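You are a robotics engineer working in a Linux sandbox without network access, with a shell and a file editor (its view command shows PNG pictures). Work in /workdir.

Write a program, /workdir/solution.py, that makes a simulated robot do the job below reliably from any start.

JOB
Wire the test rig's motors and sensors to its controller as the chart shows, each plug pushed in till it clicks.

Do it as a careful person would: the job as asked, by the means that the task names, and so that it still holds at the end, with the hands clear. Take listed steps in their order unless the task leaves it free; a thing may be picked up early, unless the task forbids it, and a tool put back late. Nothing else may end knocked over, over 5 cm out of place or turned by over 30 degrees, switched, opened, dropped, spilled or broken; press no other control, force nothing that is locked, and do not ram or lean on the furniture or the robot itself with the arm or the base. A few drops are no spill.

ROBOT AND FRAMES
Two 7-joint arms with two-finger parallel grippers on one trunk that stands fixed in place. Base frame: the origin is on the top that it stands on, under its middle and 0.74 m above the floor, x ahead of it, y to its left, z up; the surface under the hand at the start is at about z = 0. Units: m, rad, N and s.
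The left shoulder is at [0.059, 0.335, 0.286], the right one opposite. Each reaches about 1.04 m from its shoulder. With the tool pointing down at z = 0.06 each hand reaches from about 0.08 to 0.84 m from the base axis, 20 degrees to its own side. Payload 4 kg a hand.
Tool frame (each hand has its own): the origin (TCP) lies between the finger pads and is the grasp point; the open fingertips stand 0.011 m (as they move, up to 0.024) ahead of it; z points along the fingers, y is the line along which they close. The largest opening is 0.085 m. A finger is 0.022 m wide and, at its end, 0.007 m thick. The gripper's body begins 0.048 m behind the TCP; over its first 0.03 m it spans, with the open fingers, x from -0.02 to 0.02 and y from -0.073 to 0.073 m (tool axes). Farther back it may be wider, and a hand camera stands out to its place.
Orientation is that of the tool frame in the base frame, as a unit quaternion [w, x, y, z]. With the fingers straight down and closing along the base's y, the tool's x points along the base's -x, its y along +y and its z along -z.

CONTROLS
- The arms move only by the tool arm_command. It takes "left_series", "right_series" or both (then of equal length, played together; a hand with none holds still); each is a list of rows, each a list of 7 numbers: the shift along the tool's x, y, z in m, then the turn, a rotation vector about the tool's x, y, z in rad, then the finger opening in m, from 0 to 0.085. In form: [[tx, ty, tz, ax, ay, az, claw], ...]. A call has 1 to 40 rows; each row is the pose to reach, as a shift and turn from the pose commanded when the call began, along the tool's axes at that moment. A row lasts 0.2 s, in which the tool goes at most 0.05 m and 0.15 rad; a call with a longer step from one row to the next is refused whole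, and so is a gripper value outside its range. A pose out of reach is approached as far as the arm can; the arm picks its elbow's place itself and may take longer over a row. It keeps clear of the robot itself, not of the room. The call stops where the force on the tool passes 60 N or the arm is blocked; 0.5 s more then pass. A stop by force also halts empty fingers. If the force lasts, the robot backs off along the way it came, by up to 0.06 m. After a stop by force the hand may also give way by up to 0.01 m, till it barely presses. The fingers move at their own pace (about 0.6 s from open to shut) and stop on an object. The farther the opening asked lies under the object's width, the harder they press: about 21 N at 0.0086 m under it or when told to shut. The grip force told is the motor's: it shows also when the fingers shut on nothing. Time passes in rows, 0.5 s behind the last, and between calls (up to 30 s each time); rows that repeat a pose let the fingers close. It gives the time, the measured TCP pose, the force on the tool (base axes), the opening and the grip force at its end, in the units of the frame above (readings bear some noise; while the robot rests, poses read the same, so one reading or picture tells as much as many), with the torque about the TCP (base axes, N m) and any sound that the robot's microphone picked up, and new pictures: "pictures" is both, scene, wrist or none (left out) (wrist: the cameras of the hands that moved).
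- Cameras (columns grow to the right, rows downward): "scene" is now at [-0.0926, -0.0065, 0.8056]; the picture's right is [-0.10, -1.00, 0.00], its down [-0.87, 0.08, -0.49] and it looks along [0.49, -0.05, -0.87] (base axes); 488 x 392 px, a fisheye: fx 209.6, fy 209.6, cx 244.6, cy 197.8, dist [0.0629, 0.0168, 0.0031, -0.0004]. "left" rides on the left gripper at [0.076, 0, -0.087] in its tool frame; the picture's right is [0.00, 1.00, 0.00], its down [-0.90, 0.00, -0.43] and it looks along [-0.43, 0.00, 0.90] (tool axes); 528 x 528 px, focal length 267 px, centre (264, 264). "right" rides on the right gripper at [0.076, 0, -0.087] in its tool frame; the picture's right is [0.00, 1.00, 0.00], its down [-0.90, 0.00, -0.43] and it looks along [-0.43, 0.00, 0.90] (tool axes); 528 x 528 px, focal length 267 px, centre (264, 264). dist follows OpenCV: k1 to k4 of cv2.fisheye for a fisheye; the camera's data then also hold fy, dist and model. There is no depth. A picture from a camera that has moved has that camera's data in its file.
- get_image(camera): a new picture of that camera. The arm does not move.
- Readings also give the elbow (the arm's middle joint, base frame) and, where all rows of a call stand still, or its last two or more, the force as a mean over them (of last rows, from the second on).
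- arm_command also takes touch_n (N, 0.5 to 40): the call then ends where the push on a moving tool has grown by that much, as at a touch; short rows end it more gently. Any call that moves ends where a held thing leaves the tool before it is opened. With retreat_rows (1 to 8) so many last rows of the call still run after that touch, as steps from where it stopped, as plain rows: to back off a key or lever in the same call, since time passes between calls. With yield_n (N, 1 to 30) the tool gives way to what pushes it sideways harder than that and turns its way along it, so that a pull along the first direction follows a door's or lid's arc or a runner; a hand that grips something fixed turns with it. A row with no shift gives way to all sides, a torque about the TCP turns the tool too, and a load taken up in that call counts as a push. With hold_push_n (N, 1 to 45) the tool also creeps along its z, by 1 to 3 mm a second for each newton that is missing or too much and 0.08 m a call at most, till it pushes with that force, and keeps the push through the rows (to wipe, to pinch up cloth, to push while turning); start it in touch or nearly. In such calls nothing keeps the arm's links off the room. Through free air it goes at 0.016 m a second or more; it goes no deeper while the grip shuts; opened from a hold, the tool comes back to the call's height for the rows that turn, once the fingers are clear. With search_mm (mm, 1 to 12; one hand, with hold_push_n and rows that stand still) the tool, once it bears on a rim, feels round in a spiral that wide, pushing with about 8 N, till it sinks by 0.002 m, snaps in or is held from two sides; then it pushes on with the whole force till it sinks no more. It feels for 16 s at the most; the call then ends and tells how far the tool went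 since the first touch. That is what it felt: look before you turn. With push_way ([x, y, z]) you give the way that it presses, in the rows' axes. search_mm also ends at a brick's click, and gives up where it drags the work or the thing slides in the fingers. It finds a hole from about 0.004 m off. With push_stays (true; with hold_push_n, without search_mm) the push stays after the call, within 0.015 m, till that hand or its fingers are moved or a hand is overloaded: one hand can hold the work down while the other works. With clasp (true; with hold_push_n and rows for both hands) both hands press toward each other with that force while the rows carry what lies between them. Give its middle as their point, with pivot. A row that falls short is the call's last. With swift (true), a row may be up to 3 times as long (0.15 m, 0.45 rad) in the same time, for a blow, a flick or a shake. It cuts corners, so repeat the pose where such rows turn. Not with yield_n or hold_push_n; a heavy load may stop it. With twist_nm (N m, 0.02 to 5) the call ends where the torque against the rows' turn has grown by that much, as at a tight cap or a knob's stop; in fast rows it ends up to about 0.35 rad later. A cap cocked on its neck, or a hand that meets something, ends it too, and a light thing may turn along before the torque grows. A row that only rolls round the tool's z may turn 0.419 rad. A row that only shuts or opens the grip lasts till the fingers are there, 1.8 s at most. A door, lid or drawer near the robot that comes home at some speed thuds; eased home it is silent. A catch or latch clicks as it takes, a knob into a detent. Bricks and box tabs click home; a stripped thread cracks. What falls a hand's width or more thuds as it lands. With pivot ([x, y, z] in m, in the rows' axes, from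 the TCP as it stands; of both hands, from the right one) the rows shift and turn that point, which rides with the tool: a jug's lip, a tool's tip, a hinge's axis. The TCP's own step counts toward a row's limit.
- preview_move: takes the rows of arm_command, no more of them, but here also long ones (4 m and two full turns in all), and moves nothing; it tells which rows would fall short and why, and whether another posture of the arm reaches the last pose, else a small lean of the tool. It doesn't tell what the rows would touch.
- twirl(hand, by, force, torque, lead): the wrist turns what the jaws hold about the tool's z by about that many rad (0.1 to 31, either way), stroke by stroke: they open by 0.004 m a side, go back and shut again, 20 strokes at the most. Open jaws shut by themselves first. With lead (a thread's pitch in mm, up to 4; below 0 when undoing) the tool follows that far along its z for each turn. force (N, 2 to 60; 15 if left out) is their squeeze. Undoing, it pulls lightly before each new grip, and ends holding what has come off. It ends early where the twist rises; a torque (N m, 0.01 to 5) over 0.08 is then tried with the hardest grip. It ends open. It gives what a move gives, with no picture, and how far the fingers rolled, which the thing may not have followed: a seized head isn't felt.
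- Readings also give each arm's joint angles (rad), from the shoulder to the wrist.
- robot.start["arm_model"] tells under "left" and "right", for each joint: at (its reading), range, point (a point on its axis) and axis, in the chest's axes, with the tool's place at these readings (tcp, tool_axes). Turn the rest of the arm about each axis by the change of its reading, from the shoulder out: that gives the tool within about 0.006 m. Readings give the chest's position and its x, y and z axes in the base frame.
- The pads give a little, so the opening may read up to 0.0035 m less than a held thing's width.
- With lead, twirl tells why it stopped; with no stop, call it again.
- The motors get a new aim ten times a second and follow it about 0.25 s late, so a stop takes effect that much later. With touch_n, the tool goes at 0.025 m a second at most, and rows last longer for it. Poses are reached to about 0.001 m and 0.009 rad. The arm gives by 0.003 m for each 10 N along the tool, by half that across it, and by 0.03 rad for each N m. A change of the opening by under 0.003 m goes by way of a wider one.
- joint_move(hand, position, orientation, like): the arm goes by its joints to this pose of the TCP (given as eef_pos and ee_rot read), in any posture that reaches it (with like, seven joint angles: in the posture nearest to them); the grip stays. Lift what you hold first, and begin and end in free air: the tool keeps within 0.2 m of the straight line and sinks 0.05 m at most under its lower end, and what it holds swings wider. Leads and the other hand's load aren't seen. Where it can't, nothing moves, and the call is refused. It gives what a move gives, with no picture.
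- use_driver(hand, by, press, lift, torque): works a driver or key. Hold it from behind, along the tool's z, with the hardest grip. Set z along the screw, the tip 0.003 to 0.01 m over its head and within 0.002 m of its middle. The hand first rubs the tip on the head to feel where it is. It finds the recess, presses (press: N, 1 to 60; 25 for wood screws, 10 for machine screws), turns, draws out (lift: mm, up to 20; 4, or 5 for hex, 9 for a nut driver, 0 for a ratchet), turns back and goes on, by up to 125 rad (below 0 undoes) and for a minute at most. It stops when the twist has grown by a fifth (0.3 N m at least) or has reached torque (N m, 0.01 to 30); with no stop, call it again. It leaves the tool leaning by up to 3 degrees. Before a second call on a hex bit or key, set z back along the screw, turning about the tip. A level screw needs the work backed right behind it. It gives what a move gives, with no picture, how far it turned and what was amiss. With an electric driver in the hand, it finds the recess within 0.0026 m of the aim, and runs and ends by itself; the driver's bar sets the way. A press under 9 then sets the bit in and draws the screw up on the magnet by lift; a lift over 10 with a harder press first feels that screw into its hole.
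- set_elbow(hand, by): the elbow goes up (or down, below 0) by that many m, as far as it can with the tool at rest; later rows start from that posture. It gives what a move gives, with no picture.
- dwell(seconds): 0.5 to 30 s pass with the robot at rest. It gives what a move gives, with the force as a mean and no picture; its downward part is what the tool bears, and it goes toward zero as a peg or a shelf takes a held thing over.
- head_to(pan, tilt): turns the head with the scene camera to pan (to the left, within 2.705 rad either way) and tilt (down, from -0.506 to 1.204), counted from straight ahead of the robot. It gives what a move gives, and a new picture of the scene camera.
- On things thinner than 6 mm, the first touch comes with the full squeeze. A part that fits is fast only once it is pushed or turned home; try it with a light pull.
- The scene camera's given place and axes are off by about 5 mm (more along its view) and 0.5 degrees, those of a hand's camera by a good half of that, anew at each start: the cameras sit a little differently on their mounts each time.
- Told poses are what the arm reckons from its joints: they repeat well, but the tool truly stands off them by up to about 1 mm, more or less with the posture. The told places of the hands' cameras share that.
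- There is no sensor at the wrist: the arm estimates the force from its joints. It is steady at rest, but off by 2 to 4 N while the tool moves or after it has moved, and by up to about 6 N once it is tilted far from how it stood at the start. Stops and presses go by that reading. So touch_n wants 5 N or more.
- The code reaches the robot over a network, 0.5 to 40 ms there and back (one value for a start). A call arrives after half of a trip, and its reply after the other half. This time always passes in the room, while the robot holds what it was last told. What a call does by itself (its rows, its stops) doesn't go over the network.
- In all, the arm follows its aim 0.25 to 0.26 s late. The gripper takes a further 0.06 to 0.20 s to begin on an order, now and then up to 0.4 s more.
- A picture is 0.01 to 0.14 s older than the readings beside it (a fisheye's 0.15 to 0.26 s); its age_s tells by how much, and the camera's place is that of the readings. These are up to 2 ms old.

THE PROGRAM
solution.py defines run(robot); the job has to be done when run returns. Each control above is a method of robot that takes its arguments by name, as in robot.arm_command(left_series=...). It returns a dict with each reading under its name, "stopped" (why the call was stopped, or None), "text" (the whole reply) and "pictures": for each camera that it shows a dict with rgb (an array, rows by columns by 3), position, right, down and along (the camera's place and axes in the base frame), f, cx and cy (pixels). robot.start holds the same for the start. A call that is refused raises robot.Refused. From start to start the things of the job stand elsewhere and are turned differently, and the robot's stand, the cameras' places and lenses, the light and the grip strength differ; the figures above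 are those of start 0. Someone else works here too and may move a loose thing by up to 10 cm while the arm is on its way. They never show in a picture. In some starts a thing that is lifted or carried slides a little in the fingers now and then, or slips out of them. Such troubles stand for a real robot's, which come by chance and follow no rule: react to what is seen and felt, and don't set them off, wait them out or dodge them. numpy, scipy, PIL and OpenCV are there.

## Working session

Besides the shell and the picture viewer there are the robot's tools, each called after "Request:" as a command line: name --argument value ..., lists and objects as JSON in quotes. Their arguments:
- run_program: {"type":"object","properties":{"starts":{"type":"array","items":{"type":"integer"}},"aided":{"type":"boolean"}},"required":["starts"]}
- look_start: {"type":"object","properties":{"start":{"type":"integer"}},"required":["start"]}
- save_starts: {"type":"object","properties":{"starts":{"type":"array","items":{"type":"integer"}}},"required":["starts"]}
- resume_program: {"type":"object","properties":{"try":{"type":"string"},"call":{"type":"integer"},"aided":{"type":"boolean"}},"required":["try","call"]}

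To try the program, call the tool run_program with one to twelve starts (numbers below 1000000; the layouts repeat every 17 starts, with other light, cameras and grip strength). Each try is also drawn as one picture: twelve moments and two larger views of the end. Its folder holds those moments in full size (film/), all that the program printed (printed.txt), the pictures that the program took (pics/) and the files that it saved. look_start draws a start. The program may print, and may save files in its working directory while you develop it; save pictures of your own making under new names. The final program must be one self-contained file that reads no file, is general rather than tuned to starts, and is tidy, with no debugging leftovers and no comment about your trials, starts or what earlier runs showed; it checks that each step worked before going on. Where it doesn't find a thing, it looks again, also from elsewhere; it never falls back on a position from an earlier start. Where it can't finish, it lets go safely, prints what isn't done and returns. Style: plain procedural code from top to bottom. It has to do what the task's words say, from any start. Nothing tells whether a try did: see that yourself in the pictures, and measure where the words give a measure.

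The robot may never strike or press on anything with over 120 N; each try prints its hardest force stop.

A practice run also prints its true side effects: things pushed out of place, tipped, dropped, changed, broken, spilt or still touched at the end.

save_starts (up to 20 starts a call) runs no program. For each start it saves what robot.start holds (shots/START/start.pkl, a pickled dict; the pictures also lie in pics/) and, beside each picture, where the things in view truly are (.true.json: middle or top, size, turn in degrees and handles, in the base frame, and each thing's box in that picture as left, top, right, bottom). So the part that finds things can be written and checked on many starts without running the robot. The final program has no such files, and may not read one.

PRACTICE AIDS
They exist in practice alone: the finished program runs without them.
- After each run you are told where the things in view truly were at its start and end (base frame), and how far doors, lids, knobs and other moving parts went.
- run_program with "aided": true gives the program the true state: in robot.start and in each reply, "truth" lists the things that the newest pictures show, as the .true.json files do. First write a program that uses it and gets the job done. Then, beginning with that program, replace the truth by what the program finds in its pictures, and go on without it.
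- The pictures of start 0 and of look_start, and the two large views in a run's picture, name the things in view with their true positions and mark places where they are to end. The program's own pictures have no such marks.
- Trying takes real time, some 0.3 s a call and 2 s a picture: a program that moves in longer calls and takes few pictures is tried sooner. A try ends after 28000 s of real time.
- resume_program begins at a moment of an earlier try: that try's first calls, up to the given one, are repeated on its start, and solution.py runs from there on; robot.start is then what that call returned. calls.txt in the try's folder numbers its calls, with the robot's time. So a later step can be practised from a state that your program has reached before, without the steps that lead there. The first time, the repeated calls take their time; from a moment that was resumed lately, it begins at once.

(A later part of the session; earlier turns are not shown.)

View /workdir/tmp/m0.png

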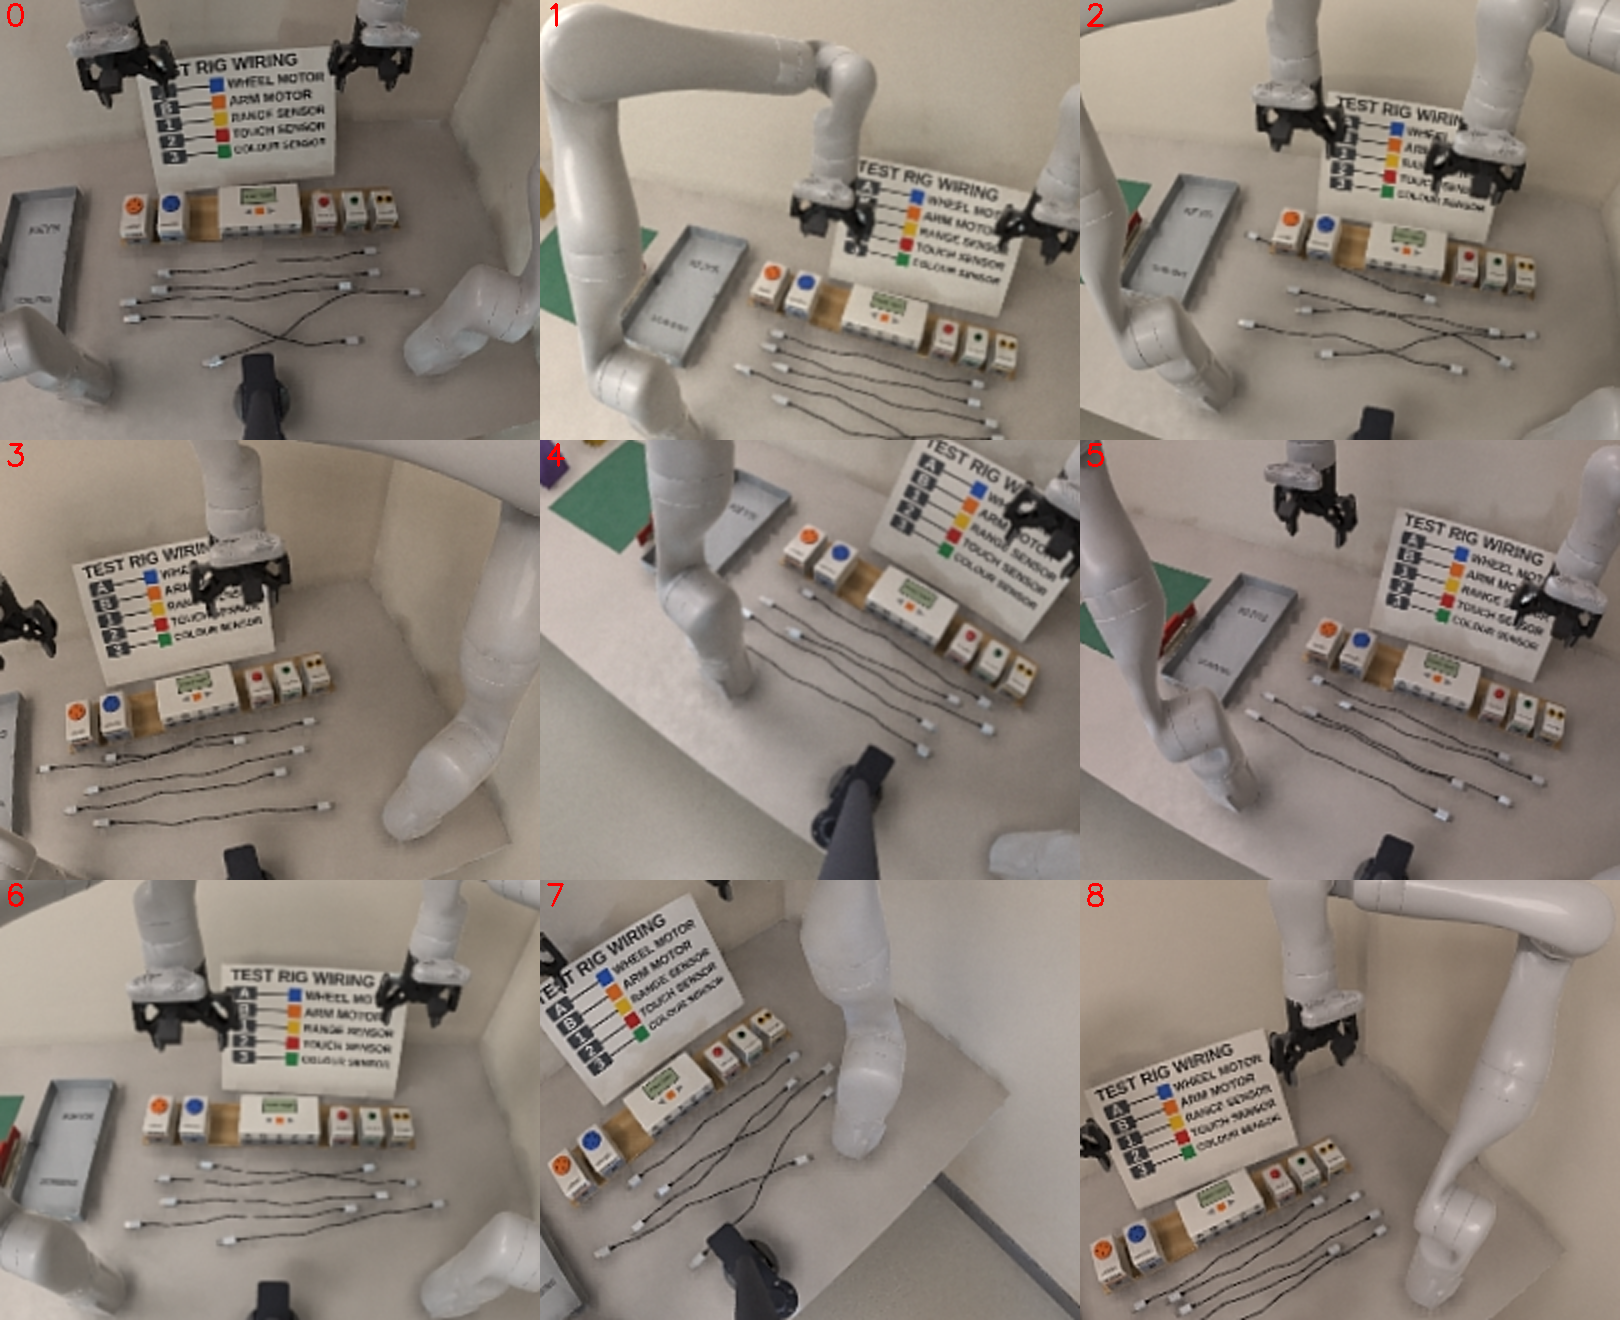

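View /workdir/tmp/m1.png

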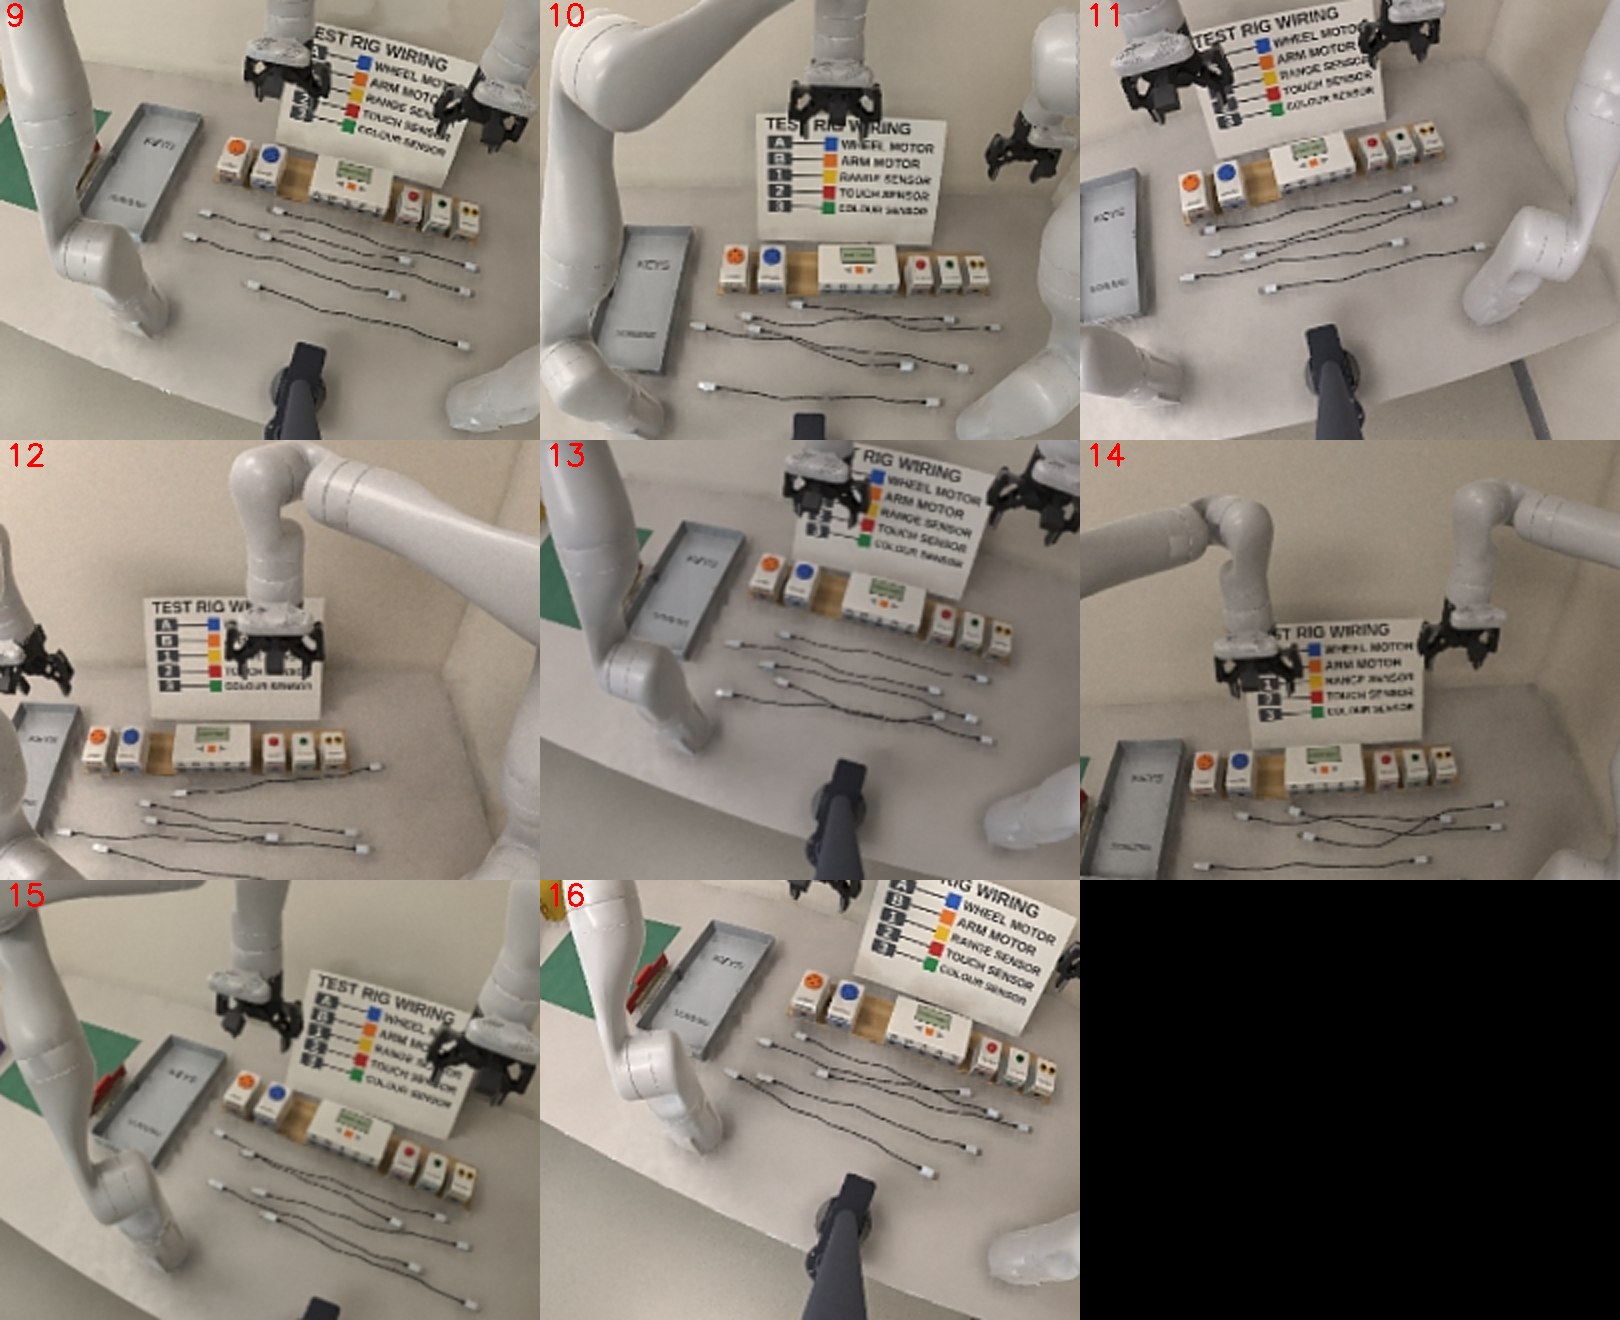

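```bash
cd /workdir; cat > lib0.py <<'E'
import numpy as np, cv2, pickle
from scipy.spatial.transform import Rotation as Rot

S = {}
def init(robot):
    S['robot']=robot; S['last']=robot.start; S['n']=0
    S['claw']={h: min(0.085,robot.start[h+'_finger_gap']) for h in ('left','right')}
def pose(h, r=None):
    r = r or S['last']
    w,x,y,z = r[h+'_ee_rot']
    return np.array(r[h+'_eef_pos'],float), Rot.from_quat([x,y,z,w]).as_matrix()
DOWN=np.array([[-1.,0,0],[0,1,0],[0,0,-1]])
def ori(yaw=0,pitch=0,roll=0):
    return Rot.from_euler('z',yaw).as_matrix()@Rot.from_euler('y',-pitch).as_matrix()@Rot.from_euler('x',roll).as_matrix()@DOWN
def move(h,p,R=None,claw=None,step=0.04,turn=0.14,pictures='none',hold=0,**kw):
    p0,R0=pose(h)
    if R is None: R=R0
    if claw is not None: S['claw'][h]=claw
    d=R0.T@(np.array(p)-p0); rv=Rot.from_matrix(R0.T@R).as_rotvec()
    n=int(max(1,np.ceil(np.linalg.norm(d)/step),np.ceil(np.linalg.norm(rv)/turn)))
    rows=[[*(d*k/n),*(rv*k/n),S['claw'][h]] for k in range(1,n+1)]
    rows+= [rows[-1]]*hold
    a={h+'_series':[[float(v) for v in r] for r in rows]}
    if pictures!='none': a['pictures']=pictures
    r=S['robot'].arm_command(**a,**kw); S['last']=r
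    return r
def snap(c,name=None):
    r=S['robot'].get_image(camera=c)
    pic=r['pictures'][c]
    if name: pickle.dump((pic,{k:v for k,v in S['last'].items() if k!='pictures'}),open(name+'.pkl','wb'))
    return pic
E
cat lib0.py > solution.py; cat >> solution.py <<'E'
def run(robot):
    init(robot)
    r=robot.head_to(pan=0.0,tilt=1.1); print(r['text']); print(r.keys())
    r=move('left',[0.3,0.3,0.3],ori()); print(r['text'])
    r=move('right',[0.3,-0.05,0.15],ori(),pictures='wrist'); print(r['text'])
    r=move('right',[0.3,-0.05,0.08],ori(0,0.4),pictures='both'); print(r['text'])
    r=move('right',[0.32,-0.05,0.05],ori(0,0.0),pictures='wrist'); print(r['text'])
    r=move('right',[0.3,-0.25,0.08],ori(0,0.4),pictures='wrist'); print(r['text'])
    r=move('right',[0.216,-0.19,0.06],ori(-np.pi/2,0),pictures='wrist'); print(r['text'])
    r=move('right',[0.216,-0.19,0.03],ori(-np.pi/2,0),pictures='wrist'); print(r['text'])
    r=move('right',[0.24,-0.2,0.03],ori(0,0),pictures='wrist'); print(r['text'])
    r=move('right',[0.24,-0.22,0.03],ori(np.pi/2,0),pictures='wrist'); print(r['text'])
    r=move('right',[0.3,-0.3,0.3],ori(0,0)); print(r['text'])
    r=move('left',[0.3,0.18,0.08],ori(0,0.4),pictures='wrist'); print(r['text'])
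    r=move('left',[0.3,0.3,0.3],ori(0,0.0),pictures='both'); print(r['text'])
E
```

```text
(no output)
```

Request:
run_program --starts '[0]'

```text
start 0: the program ran to its end; ended at 27 s after 13 calls; force stops 0; side effects: none; picture: runs/002_start0/film.png
truly, at the start (base frame, m): black lead middle [0.16, -0.123, 0.003]; lead plug middle [0.088, 0.084, 0.007], turned 16.0 degrees; lead plug middle [0.186, -0.334, 0.007], turned 171.0 degrees; black lead middle [0.15, 0.028, 0.004]; lead plug middle [0.184, 0.243, 0.007], turned 2.0 degrees; lead plug middle [0.102, -0.185, 0.007], turned 178.0 degrees; black lead middle [0.217, 0.031, 0.003]; lead plug middle [0.22, 0.253, 0.007], turned -1.0 degrees; lead plug middle [0.216, -0.19, 0.007], turned -180.0 degrees; black lead middle [0.242, -0.035, 0.003]; lead plug middle [0.244, 0.187, 0.007], turned -1.0 degrees; black lead middle [0.286, -0.038, 0.003]; lead plug middle [0.281, 0.184, 0.007], turned 1.0 degrees; lead plug middle [0.291, -0.259, 0.007], turned -179.0 degrees; wiring chart middle [0.582, -0.005, 0.133], turned -88.0 degrees; test rig middle [0.401, -0.029, 0.043], turned -92.0 degrees
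truly, at the end (base frame, m): black lead middle [0.16, -0.123, 0.003]; lead plug middle [0.088, 0.084, 0.007], turned 16.0 degrees; lead plug middle [0.186, -0.334, 0.007], turned 171.0 degrees; black lead middle [0.15, 0.028, 0.004]; lead plug middle [0.184, 0.243, 0.007], turned 2.0 degrees; lead plug middle [0.102, -0.185, 0.007], turned 178.0 degrees; black lead middle [0.217, 0.031, 0.003]; lead plug middle [0.22, 0.253, 0.007], turned -1.0 degrees; lead plug middle [0.216, -0.19, 0.007], turned -180.0 degrees; black lead middle [0.242, -0.035, 0.003]; lead plug middle [0.244, 0.187, 0.007], turned -1.0 degrees; lead plug middle [0.24, -0.256, 0.007], turned 179.0 degrees; black lead middle [0.286, -0.038, 0.003]; lead plug middle [0.281, 0.184, 0.007], turned 1.0 degrees; lead plug middle [0.291, -0.259, 0.007], turned -179.0 degrees; test rig middle [0.401, -0.029, 0.043], turned -92.0 degrees
_finger_gap: 0.0851
right_grip_force: 0.1
right_joint angles: [-0.562, 1.0, -1.981, 2.311, 0.892, 1.461, 1.229]
right_elbow: [0.3491, -0.5291, 0.5181]
right joints allow a turn about the tool's z of: [5.585, -2.269]
the right forearm leant on something, up to 68 N
chest position: [0.0, -0.0, 0.2859]
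chest axes: [[1.0, 0.0, 0.0], [0.0, 1.0, 0.0], [0.0, 0.0, 1.0]]
head pan, tilt: [0.0, 1.098]
hardest press of base, trunk or arm so far: 66 N
stops so far: 1
stopped in row 6 (right hand): the arm was blocked (forearm on something outside); the commanded pose is now the measured one
clock: 24.4
left_eef_pos: [0.3007, 0.208, 0.1315]
left_ee_rot: [0.152, -0.002, 0.988, 0.002]
left_ft_force: [-1.0, 0.9, -0.1]
left_ft_torque: [-0.06, -0.14, 0.16]
left_finger_gap: 0.0851
left_grip_force: 0.0
left_joint angles: [-0.007, 0.173, -0.775, 2.527, 0.925, 0.417, 1.548]
left_elbow: [0.1282, 0.3381, 0.7009]
left hand out of reach, approached as far as the arm can: row 6 (row 6: joint 4 at its end (1 is at the shoulder); short by 0.022 m and 0.035 rad)
right_eef_pos: [0.266, -0.2298, 0.1765]
right_ee_rot: [0.001, 0.042, 0.999, -0.002]
right_ft_force: [-0.1, -1.5, -0.3]
right_ft_torque: [0.22, -0.08, -0.07]
right_finger_gap: 0.0851
right_grip_force: 0.1
right_joint angles: [-0.565, 1.002, -1.983, 2.313, 0.892, 1.461, 1.229]
right_elbow: [0.3491, -0.53, 0.5181]
left joints allow a turn about the tool's z of: [2.094, -4.712]
chest position: [0.0, -0.0, 0.2859]
chest axes: [[1.0, 0.0, 0.0], [0.0, 1.0, 0.0], [0.0, 0.0, 1.0]]
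head pan, tilt: [0.0, 1.098]
hardest press of base, trunk or arm so far: 66 N
stops so far: 1
clock: 27.2
left_eef_pos: [0.2994, 0.3006, 0.2992]
left_ee_rot: [0.001, 0.002, 1.0, -0.004]
left_ft_force: [-0.1, 0.8, -0.2]
left_ft_torque: [-0.11, 0.06, 0.1]
left_finger_gap: 0.0851
left_grip_force: 0.1
left_joint angles: [-0.042, -0.141, -0.126, 2.012, -0.026, 1.265, 3.07]
left_elbow: [0.0001, 0.333, 0.7021]
right_eef_pos: [0.266, -0.2298, 0.1765]
right_ee_rot: [0.001, 0.042, 0.999, -0.002]
right_ft_force: [-0.1, -1.2, -1.3]
right_ft_torque: [0.23, 0.01, -0.04]
right_finger_gap: 0.0851
right_grip_force: 0.1
right_joint angles: [-0.565, 1.002, -1.983, 2.313, 0.892, 1.461, 1.229]
right_elbow: [0.349, -0.5299, 0.517]
left joints allow a turn about the tool's z of: [0.0, -6.283]
chest position: [0.0, -0.0, 0.2859]
chest axes: [[1.0, 0.0, 0.0], [0.0, 1.0, 0.0], [0.0, 0.0, 1.0]]
head pan, tilt: [0.0, 1.098]
hardest press of base, trunk or arm so far: 66 N
stops so far: 1
```

```bash
cd /workdir; ls -R runs/002_start0; cat runs/002_start0/calls.txt | cut -c1-300; grep -v "chest\|torque\|grip_f\|finger_gap\|head pan\|left_j\|left_el\|left_f" runs/002_start0/printed.txt
```

```text
runs/002_start0:
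calls.txt
film
film.png
pics
printed.txt
solution.py

runs/002_start0/film:
00_0s.png
01_1s.png
02_1s.png
03_7s.png
04_7s.png
05_15s.png
06_15s.png
07_21s.png
08_21s.png
09_27s.png
10_27s.png
11_27s.png

runs/002_start0/pics:
000_left.json
000_left.png
000_right.json
000_right.png
000_scene.json
000_scene.png
001_scene.json
001_scene.png
003_right.json
003_right.png
004_right.json
004_right.png
004_scene.json
004_scene.png
005_right.json
005_right.png
006_right.json
006_right.png
007_right.json
007_right.png
009_right.json
009_right.png
010_right.json
010_right.png
011_right.json
011_right.png
014_left.json
014_left.png
015_left.json
015_left.png
015_scene.json
015_scene.png
1 1.1 s head_to
2 3.5 s arm_command
3 5.8 s arm_command
4 7.3 s arm_command
5 8.6 s arm_command
6 11.6 s arm_command
7 15.1 s arm_command
8 15.8 s arm_command
9 17.5 s arm_command
10 18.9 s arm_command
11 21.3 s arm_command
12 24.4 s arm_command
13 27.2 s arm_command
clock: 1.1
left_eef_pos: [0.4312, 0.1599, 0.3548]
left_ee_rot: [0.0, 0.0, 1.0, 0.0]
right_eef_pos: [0.4898, -0.2375, 0.2942]
right_ee_rot: [0.002, 0.001, 1.0, 0.0]
right_ft_force: [0.0, -0.1, -0.7]
right_joint angles: [-0.464, 0.546, -1.112, 1.48, 0.492, 1.415, 2.477]
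right_elbow: [0.247, -0.434, 0.6479]
clock: 3.5
left_eef_pos: [0.2999, 0.2999, 0.2996]
left_ee_rot: [0.001, 0.0, 1.0, -0.001]
right_eef_pos: [0.4898, -0.2375, 0.2941]
right_ee_rot: [0.002, 0.001, 1.0, 0.0]
right_ft_force: [1.8, -0.8, 0.7]
right_joint angles: [-0.464, 0.546, -1.112, 1.48, 0.492, 1.415, 2.477]
right_elbow: [0.247, -0.434, 0.6479]
left joints allow a turn about the tool's z of: [0.0, -6.283]
clock: 5.8
left_eef_pos: [0.3002, 0.2999, 0.2995]
left_ee_rot: [0.0, 0.0, 1.0, 0.0]
right_eef_pos: [0.3, -0.05, 0.1503]
right_ee_rot: [0.002, 0.001, 1.0, 0.0]
right_ft_force: [0.9, 0.5, -0.6]
right_joint angles: [0.175, 0.546, -0.972, 1.977, 0.576, 0.918, 1.693]
right_elbow: [0.2719, -0.3011, 0.6481]
right joints allow a turn about the tool's z of: [6.283, -2.094]
clock: 7.3
left_eef_pos: [0.3002, 0.2999, 0.2995]
left_ee_rot: [0.0, 0.0, 1.0, 0.0]
right_eef_pos: [0.2994, -0.0501, 0.0796]
right_ee_rot: [0.195, -0.003, 0.981, -0.001]
right_ft_force: [0.6, -0.9, -0.7]
right_joint angles: [0.909, 0.508, -0.328, 2.29, 1.227, 0.557, 0.831]
right_elbow: [0.1889, -0.1727, 0.6539]
right joints allow a turn about the tool's z of: [6.109, -2.269]
clock: 8.6
left_eef_pos: [0.3002, 0.2999, 0.2996]
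left_ee_rot: [0.0, 0.0, 1.0, 0.0]
right_eef_pos: [0.3211, -0.0501, 0.05]
right_ee_rot: [0.003, 0.002, 1.0, 0.003]
right_ft_force: [1.8, -0.1, 1.6]
right_joint angles: [0.278, 0.754, -0.794, 2.046, 0.86, 0.703, 1.501]
right_elbow: [0.336, -0.2591, 0.596]
right joints allow a turn about the tool's z of: [6.283, -1.92]
clock: 11.6
left_eef_pos: [0.3003, 0.2999, 0.2996]
left_ee_rot: [0.0, 0.0, 1.0, 0.0]
right_eef_pos: [0.3065, -0.1843, 0.0707]
right_ee_rot: [0.133, 0.0, 0.991, -0.001]
right_ft_force: [2.9, -1.1, 0.3]
right_joint angles: [-0.073, 0.709, -1.148, 2.529, 1.529, 0.845, 0.824]
right_elbow: [0.3279, -0.3591, 0.609]
right hand out of reach, approached as far as the arm can: row 5 (row 5: joint 4 at its end (1 is at the shoulder); short by 0.033 m and 0.07 rad)
right joints allow a turn about the tool's z of: [3.84, -2.269]
clock: 15.1
left_eef_pos: [0.3002, 0.2999, 0.2996]
left_ee_rot: [0.0, 0.0, 1.0, 0.0]
right_eef_pos: [0.2248, -0.1878, 0.0613]
right_ee_rot: [0.012, 0.661, 0.75, -0.003]
right_ft_force: [1.4, -1.5, 1.1]
right_joint angles: [-0.136, 1.021, -1.497, 2.531, 1.281, 1.112, -0.604]
right_elbow: [0.411, -0.389, 0.5111]
right hand out of reach, approached as far as the arm can: row 12 (row 12: joint 4 at its end (1 is at the shoulder); short by 0.009 m and 0.14 rad)
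right joints allow a turn about the tool's z of: [2.967, -3.84]
clock: 15.8
left_eef_pos: [0.3002, 0.2999, 0.2996]
left_ee_rot: [0.0, 0.0, 1.0, 0.0]
right_eef_pos: [0.2249, -0.188, 0.0582]
right_ee_rot: [0.011, 0.666, 0.745, -0.004]
right_ft_force: [0.6, 0.5, 0.0]
right_joint angles: [-0.131, 1.042, -1.497, 2.532, 1.297, 1.127, -0.634]
right_elbow: [0.4161, -0.388, 0.5041]
right hand out of reach, approached as far as the arm can: row 1 (row 1: joint 4 at its end (1 is at the shoulder); short by 0.029 m and 0.105 rad)
right joints allow a turn about the tool's z of: [2.967, -3.84]
clock: 17.5
left_eef_pos: [0.3002, 0.2999, 0.2996]
left_ee_rot: [0.0, 0.0, 1.0, 0.0]
right_eef_pos: [0.2345, -0.1925, 0.0452]
right_ee_rot: [0.003, 0.355, 0.935, -0.008]
right_ft_force: [0.8, 0.3, 0.2]
right_joint angles: [-0.166, 1.141, -1.504, 2.529, 1.353, 1.199, 0.112]
right_elbow: [0.433, -0.4043, 0.4668]
right hand out of reach, approached as far as the arm can: row 6 (row 6: joint 4 at its end (1 is at the shoulder); short by 0.003 m and 0.07 rad)
right joints allow a turn about the tool's z of: [3.491, -3.142]
clock: 18.9
left_eef_pos: [0.3002, 0.2999, 0.2996]
left_ee_rot: [0.0, 0.0, 1.0, 0.0]
right_eef_pos: [0.2376, -0.1962, 0.0425]
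right_ee_rot: [0.002, 0.127, 0.992, -0.006]
right_ft_force: [1.1, 0.2, -0.3]
right_joint angles: [-0.187, 1.152, -1.501, 2.532, 1.367, 1.203, 0.597]
right_elbow: [0.4331, -0.412, 0.4631]
right hand out of reach, approached as far as the arm can: row 4 (row 4: joint 4 at its end (1 is at the shoulder); short by 0.003 m and 0.07 rad)
right joints allow a turn about the tool's z of: [4.014, -2.618]
clock: 21.3
left_eef_pos: [0.3002, 0.2999, 0.2996]
left_ee_rot: [0.0, 0.0, 1.0, 0.0]
right_eef_pos: [0.2661, -0.2296, 0.1765]
right_ee_rot: [0.002, 0.042, 0.999, -0.003]
right_ft_force: [0.2, -1.7, -0.2]
right_joint angles: [-0.562, 1.0, -1.981, 2.311, 0.892, 1.461, 1.229]
right_elbow: [0.3491, -0.5291, 0.5181]
right joints allow a turn about the tool's z of: [5.585, -2.269]
the right forearm leant on something, up to 68 N
hardest press of base, trunk or arm so far: 66 N
stops so far: 1
stopped in row 6 (right hand): the arm was blocked (forearm on something outside); the commanded pose is now the measured one
clock: 24.4
left_eef_pos: [0.3007, 0.208, 0.1315]
left_ee_rot: [0.152, -0.002, 0.988, 0.002]
left hand out of reach, approached as far as the arm can: row 6 (row 6: joint 4 at its end (1 is at the shoulder); short by 0.022 m and 0.035 rad)
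right_eef_pos: [0.266, -0.2298, 0.1765]
right_ee_rot: [0.001, 0.042, 0.999, -0.002]
right_ft_force: [-0.1, -1.5, -0.3]
right_joint angles: [-0.565, 1.002, -1.983, 2.313, 0.892, 1.461, 1.229]
right_elbow: [0.3491, -0.53, 0.5181]
left joints allow a turn about the tool's z of: [2.094, -4.712]
hardest press of base, trunk or arm so far: 66 N
stops so far: 1
clock: 27.2
left_eef_pos: [0.2994, 0.3006, 0.2992]
left_ee_rot: [0.001, 0.002, 1.0, -0.004]
right_eef_pos: [0.266, -0.2298, 0.1765]
right_ee_rot: [0.001, 0.042, 0.999, -0.002]
right_ft_force: [-0.1, -1.2, -1.3]
right_joint angles: [-0.565, 1.002, -1.983, 2.313, 0.892, 1.461, 1.229]
right_elbow: [0.349, -0.5299, 0.517]
left joints allow a turn about the tool's z of: [0.0, -6.283]
hardest press of base, trunk or arm so far: 66 N
stops so far: 1
```

View /workdir/runs/002_start0/film.png

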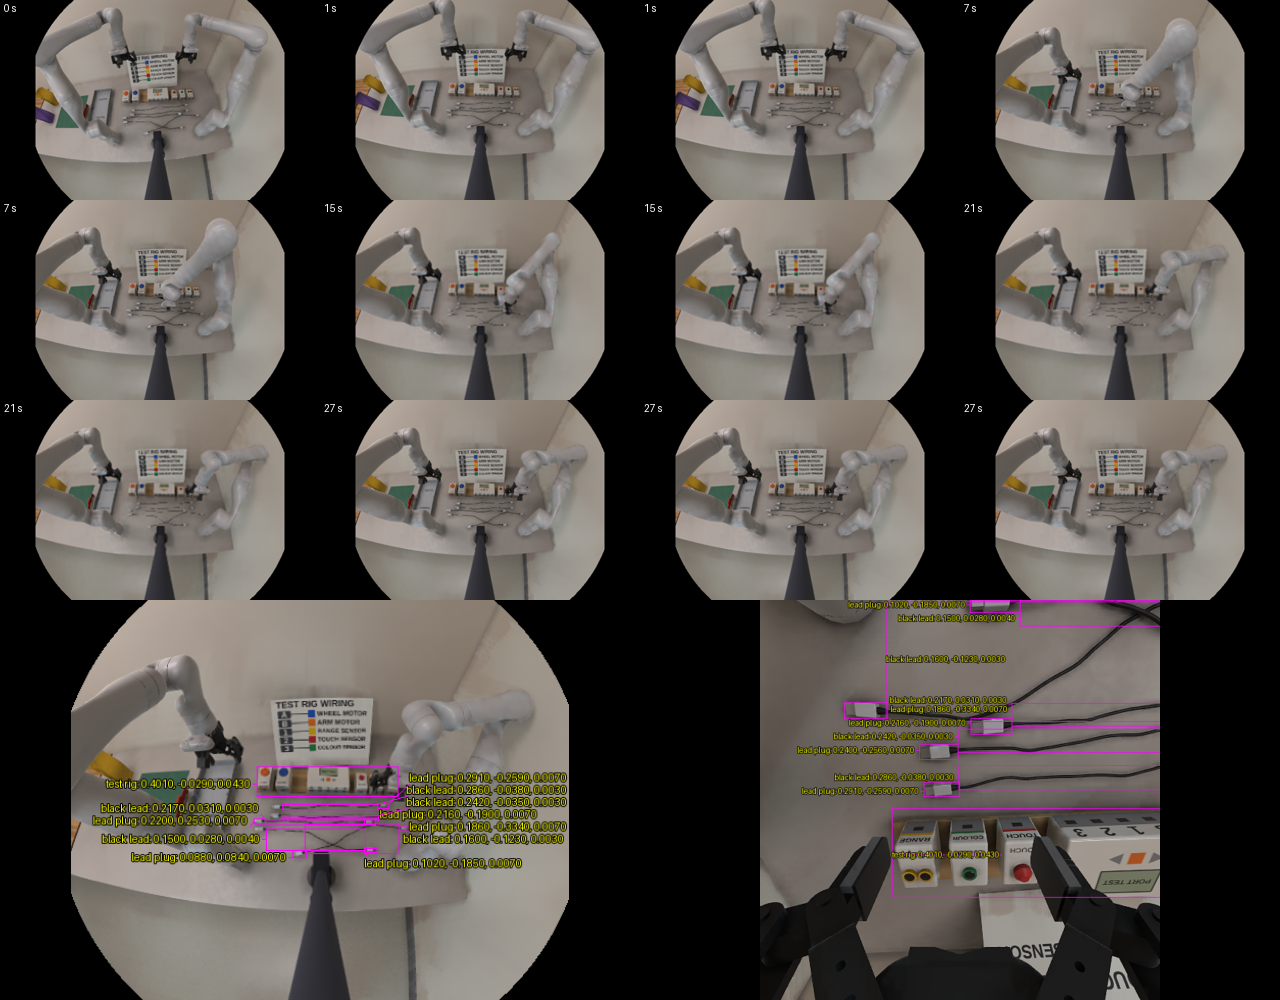

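```bash
cd /workdir; cat > tmp/grid.py <<'E'
import sys,cv2,numpy as np
# usage: grid.py out cols scale rot files...
out,cols,sc,rot=sys.argv[1],int(sys.argv[2]),float(sys.argv[3]),int(sys.argv[4])
ims=[]
for f in sys.argv[5:]:
    im=cv2.imread(f)
    if rot: im=np.ascontiguousarray(im[::-1,::-1])
    im=cv2.resize(im,None,fx=sc,fy=sc,interpolation=cv2.INTER_CUBIC if sc>1 else cv2.INTER_AREA)
    cv2.putText(im,f.split('/')[-1][:-4],(3,14),0,0.5,(0,255,255),1)
    ims.append(im)
H=max(i.shape[0] for i in ims);W=max(i.shape[1] for i in ims)
ims=[cv2.copyMakeBorder(i,0,H-i.shape[0],0,W-i.shape[1],0) for i in ims]
while len(ims)%cols: ims.append(np.zeros_like(ims[0]))
cv2.imwrite(out,np.vstack([np.hstack(ims[i:i+cols]) for i in range(0,len(ims),cols)]))
E
P=runs/002_start0/pics; python3 tmp/grid.py tmp/a.png 2 1.5 1 $P/003_right.png $P/004_right.png $P/005_right.png $P/006_right.png;  python3 tmp/grid.py tmp/b.png 2 1.5 1 $P/007_right.png $P/010_right.png $P/011_right.png $P/014_left.png
```

```text
(no output)
```

View /workdir/tmp/a.png

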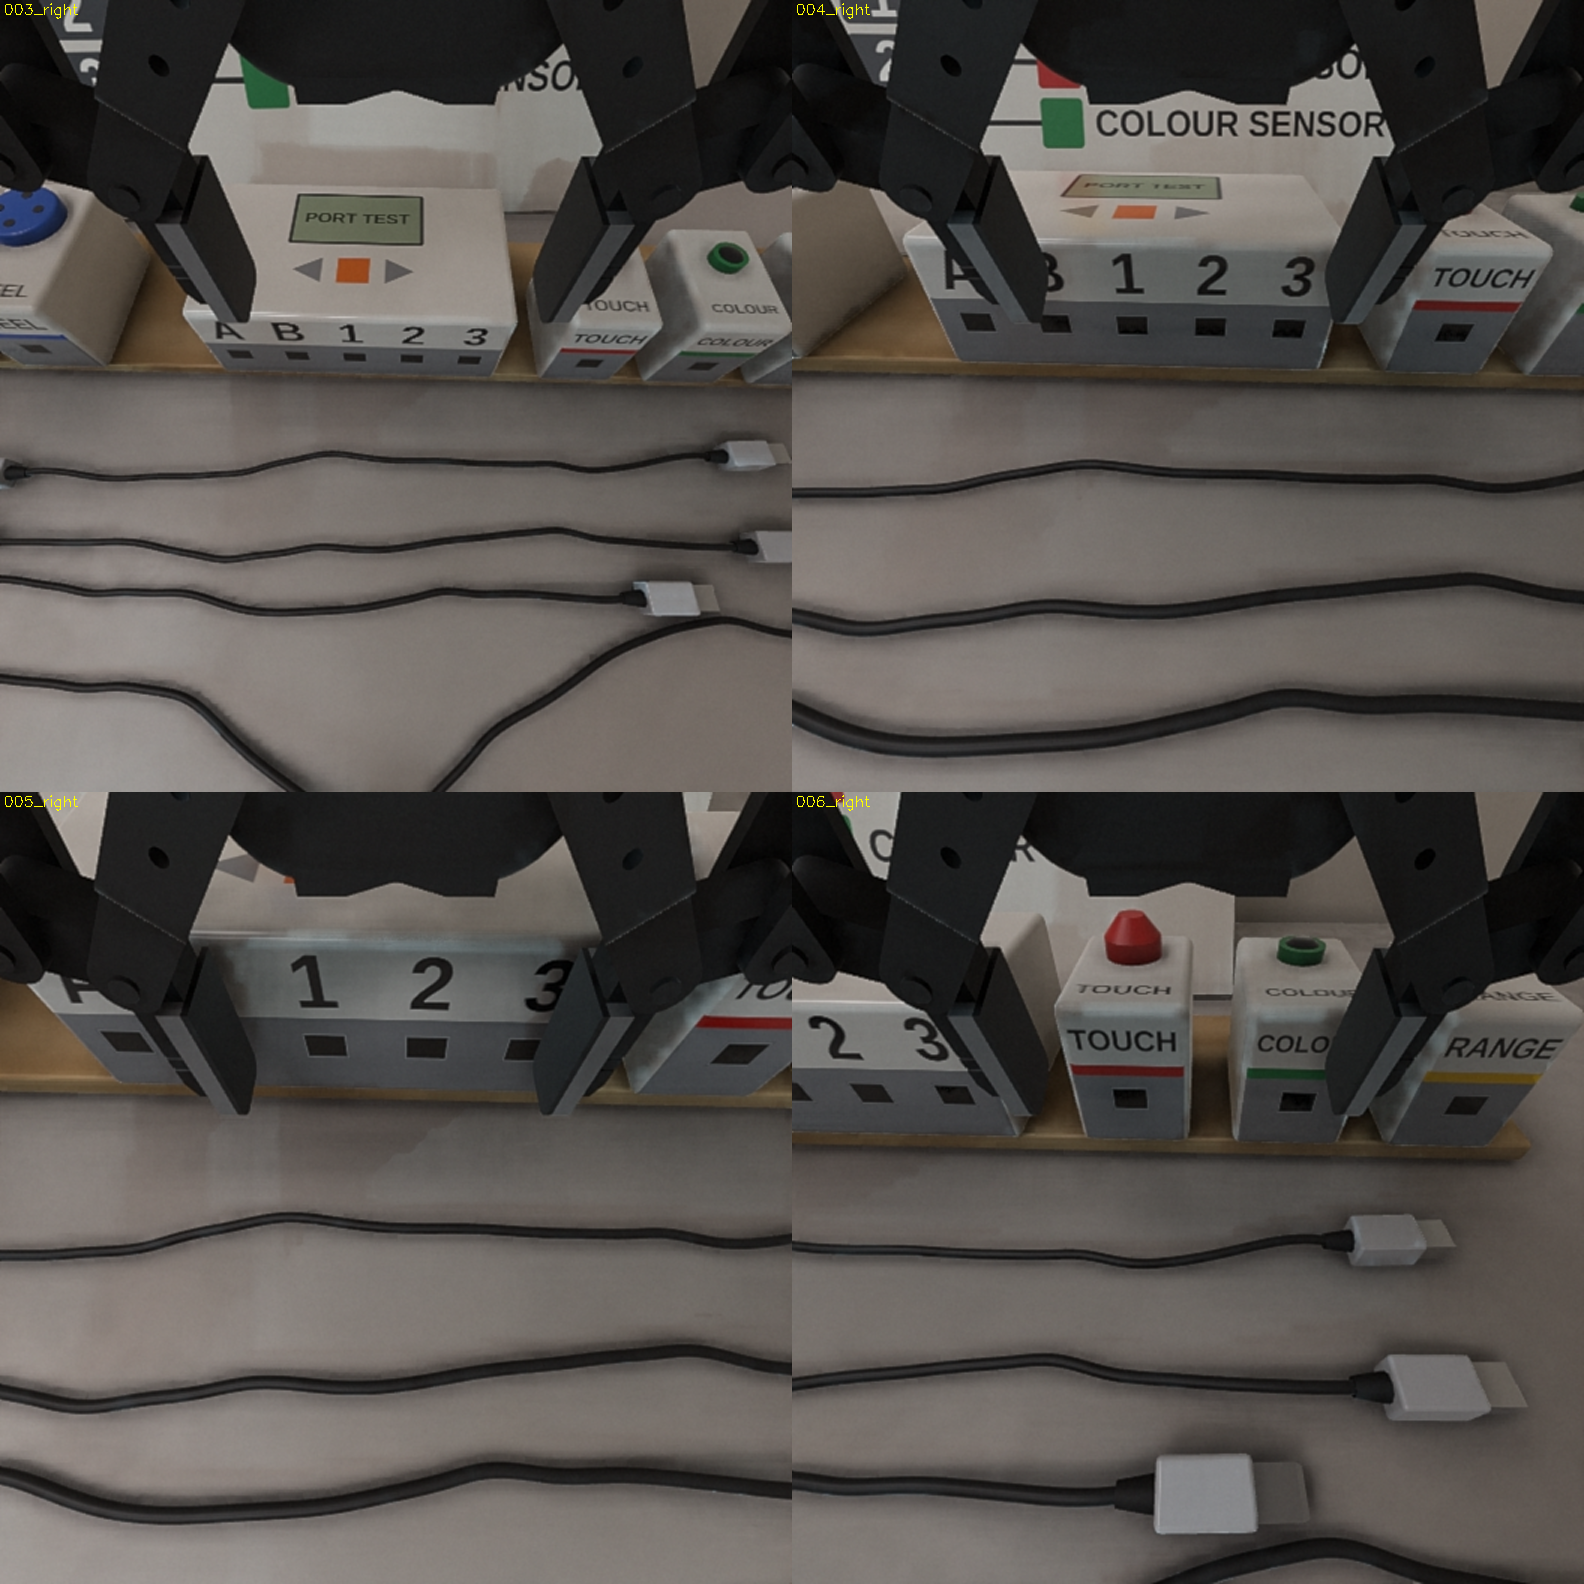

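View /workdir/tmp/b.png

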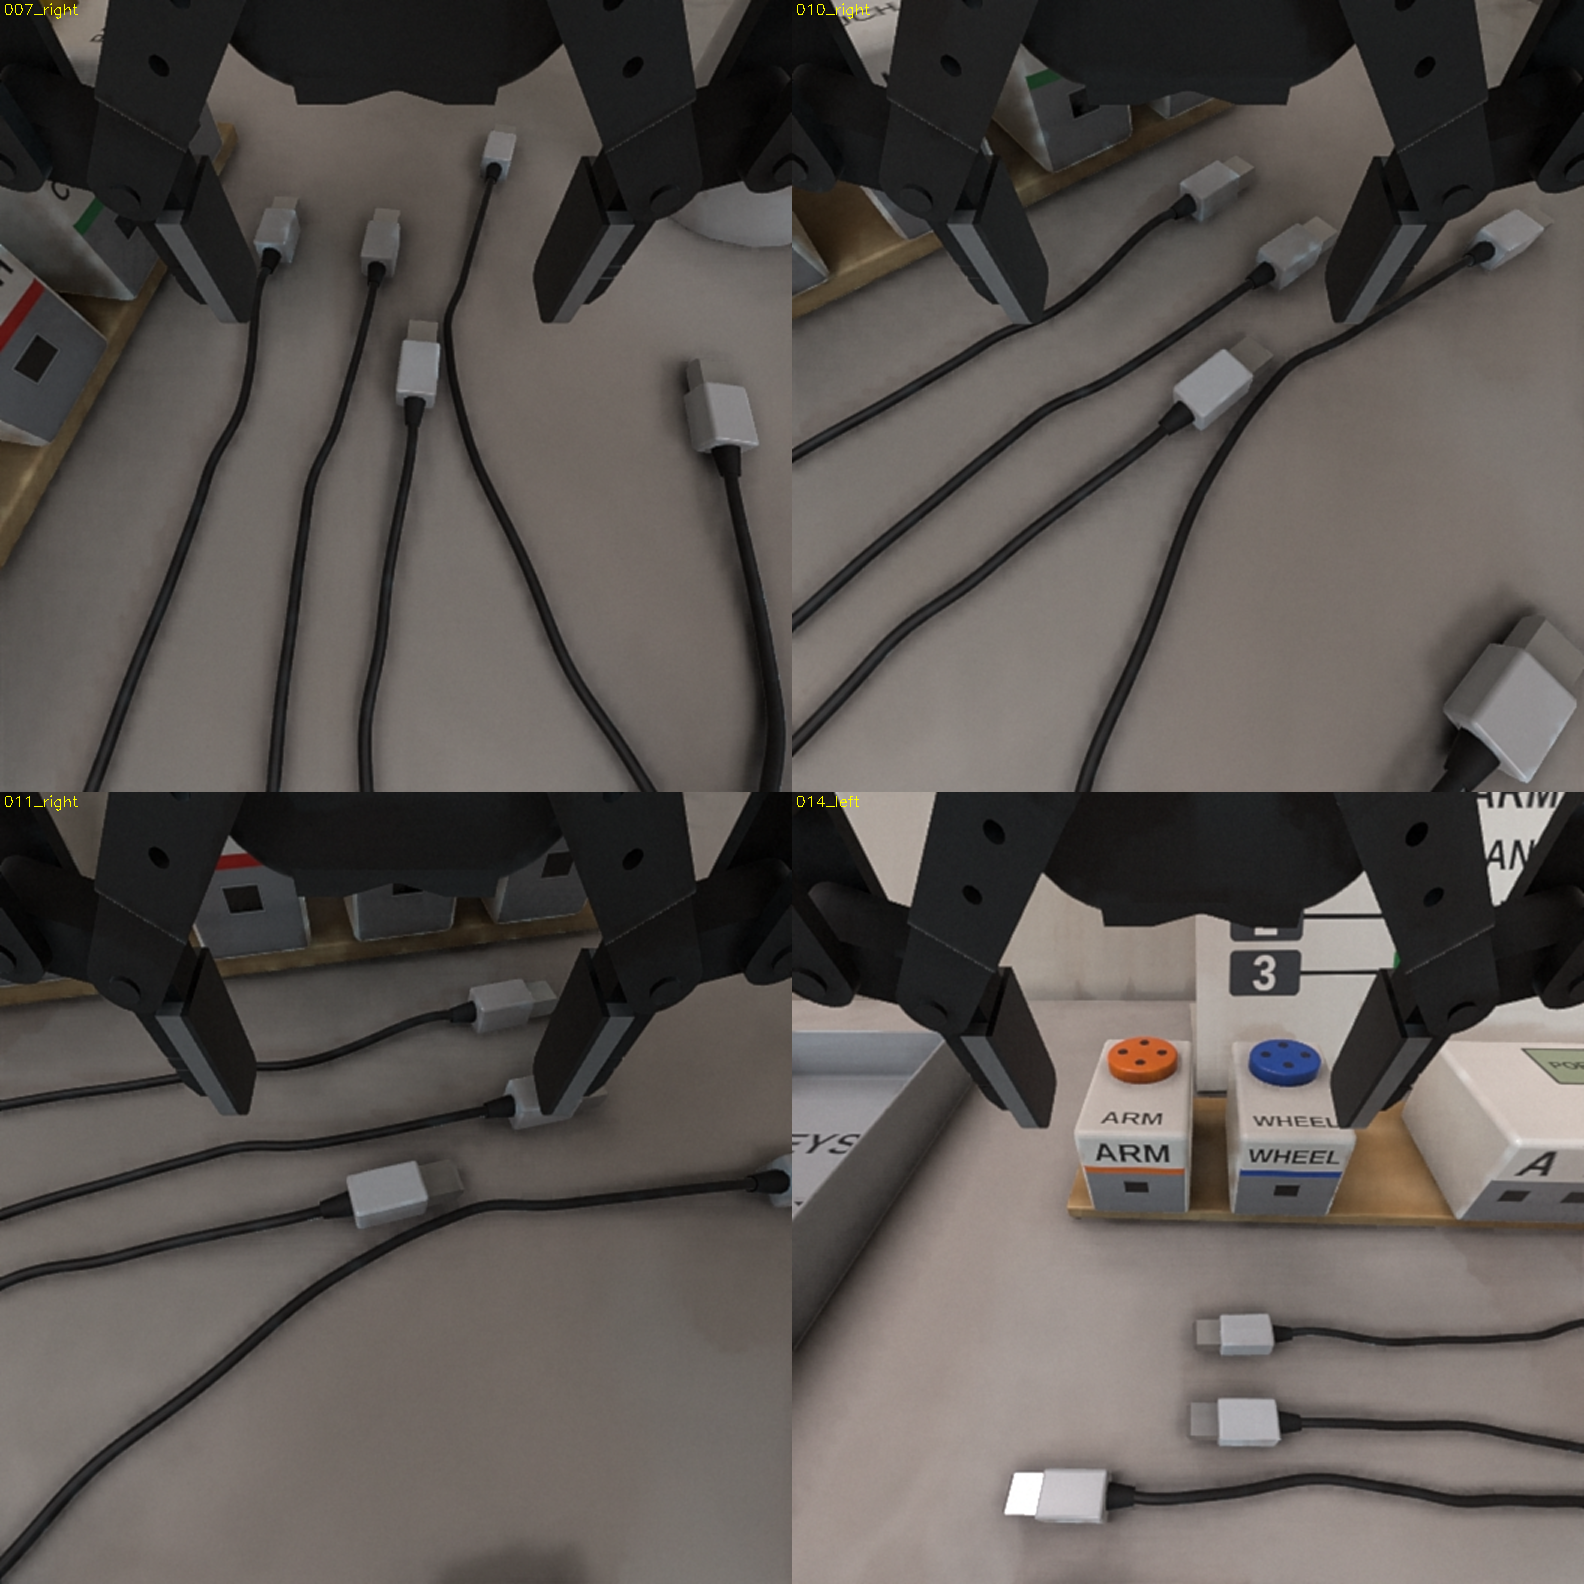

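```bash
cd /workdir; cat > vt.py <<'E'
import json,cv2,numpy as np
def load(f):
    f=f.replace('.png','')
    p=json.load(open(f+'.json'))
    for k in ('position','right','down','along','dist'):
        if k in p: p[k]=np.array(p[k],float)
    p['rgb']=cv2.imread(f+'.png')[...,::-1].copy()
    return p
def proj(p,X):
    d=np.asarray(X,float)-p['position']
    x,y,z=d@p['right'],d@p['down'],d@p['along']
    if 'dist' in p:
        r=np.hypot(x,y)+1e-12; th=np.arctan2(r,z); k=p['dist']
        td=th*(1+k[0]*th**2+k[1]*th**4+k[2]*th**6+k[3]*th**8)
        return np.stack([p['f']*td*x/r+p['cx'],p['fy']*td*y/r+p['cy']],-1)
    return np.stack([p['f']*x/z+p['cx'],p['f']*y/z+p['cy']],-1)
def ray(p,uv):
    uv=np.asarray(uv,float)
    d=p['along']+((uv[...,0:1]-p['cx'])/p['f'])*p['right']+((uv[...,1:2]-p['cy'])/p['f'])*p['down']
    return d/np.linalg.norm(d,axis=-1,keepdims=True)
def tri(ps,uvs):
    A=np.zeros((3,3));b=np.zeros(3)
    for p,uv in zip(ps,uvs):
        d=ray(p,uv);M=np.eye(3)-np.outer(d,d);A+=M;b+=M@p['position']
    return np.linalg.solve(A,b)
def rect(p,o,a,b,ra,rb,res):
    u=np.arange(ra[0],ra[1],res);v=np.arange(rb[0],rb[1],res)
    X=np.asarray(o)+u[None,:,None]*np.asarray(a)+v[:,None,None]*np.asarray(b)
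    uv=proj(p,X).astype(np.float32)
    return cv2.remap(p['rgb'],uv[...,0],uv[...,1],cv2.INTER_CUBIC)
def save(f,im): cv2.imwrite(f,im[...,::-1] if im.ndim==3 else im)
E
python3 - <<'E'
from vt import *
P='runs/002_start0/pics/'
def uv(x,y): return (527-x/1.5,527-y/1.5)
a,b,c,d=[load(P+n) for n in ('003_right','004_right','005_right','006_right')]
print('1',tri([a,b,c],[uv(351,357),uv(1132-792,326),uv(325,1046-792)]))
print('2',tri([a,b,c],[uv(411,359),uv(1210-792,327),uv(426,1048-792)]))
print('3',tri([a,b,d],[uv(470,360),uv(1288-792,329),uv(957-792,1095-792)]))
print('A',tri([a,b],[uv(240,354),uv(978-792,322)]))
print('T',tri([a,b,d],[uv(589,363),uv(1452-792,333),uv(1130-792,1098-792)]))
print('C',tri([a,d],[uv(702,366),uv(1297-792,1101-792)]))
yaw=np.radians(-2); n=np.array([np.cos(yaw),np.sin(yaw),0]); t=np.array([-np.sin(yaw),np.cos(yaw),0])
o=np.array([0.401,-0.029,0])-0.05*n
ims=[rect(p,o,-t,[0,0,-1],(-0.33,0.33),(-0.1,0.01),0.0004) for p in (a,b,c,d,load(P+'014_left'))]
save('tmp/a.png',np.vstack(ims))
E
```

```text
1 [ 0.34480192 -0.02530282  0.03678089]
2 [ 0.34223281 -0.05924151  0.03828106]
3 [ 0.34174258 -0.09253839  0.03758256]
A [0.34569813 0.04067081 0.03772745]
T [ 0.33984013 -0.16118722  0.03739469]
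C [ 0.33838557 -0.22657175  0.03685714]
```

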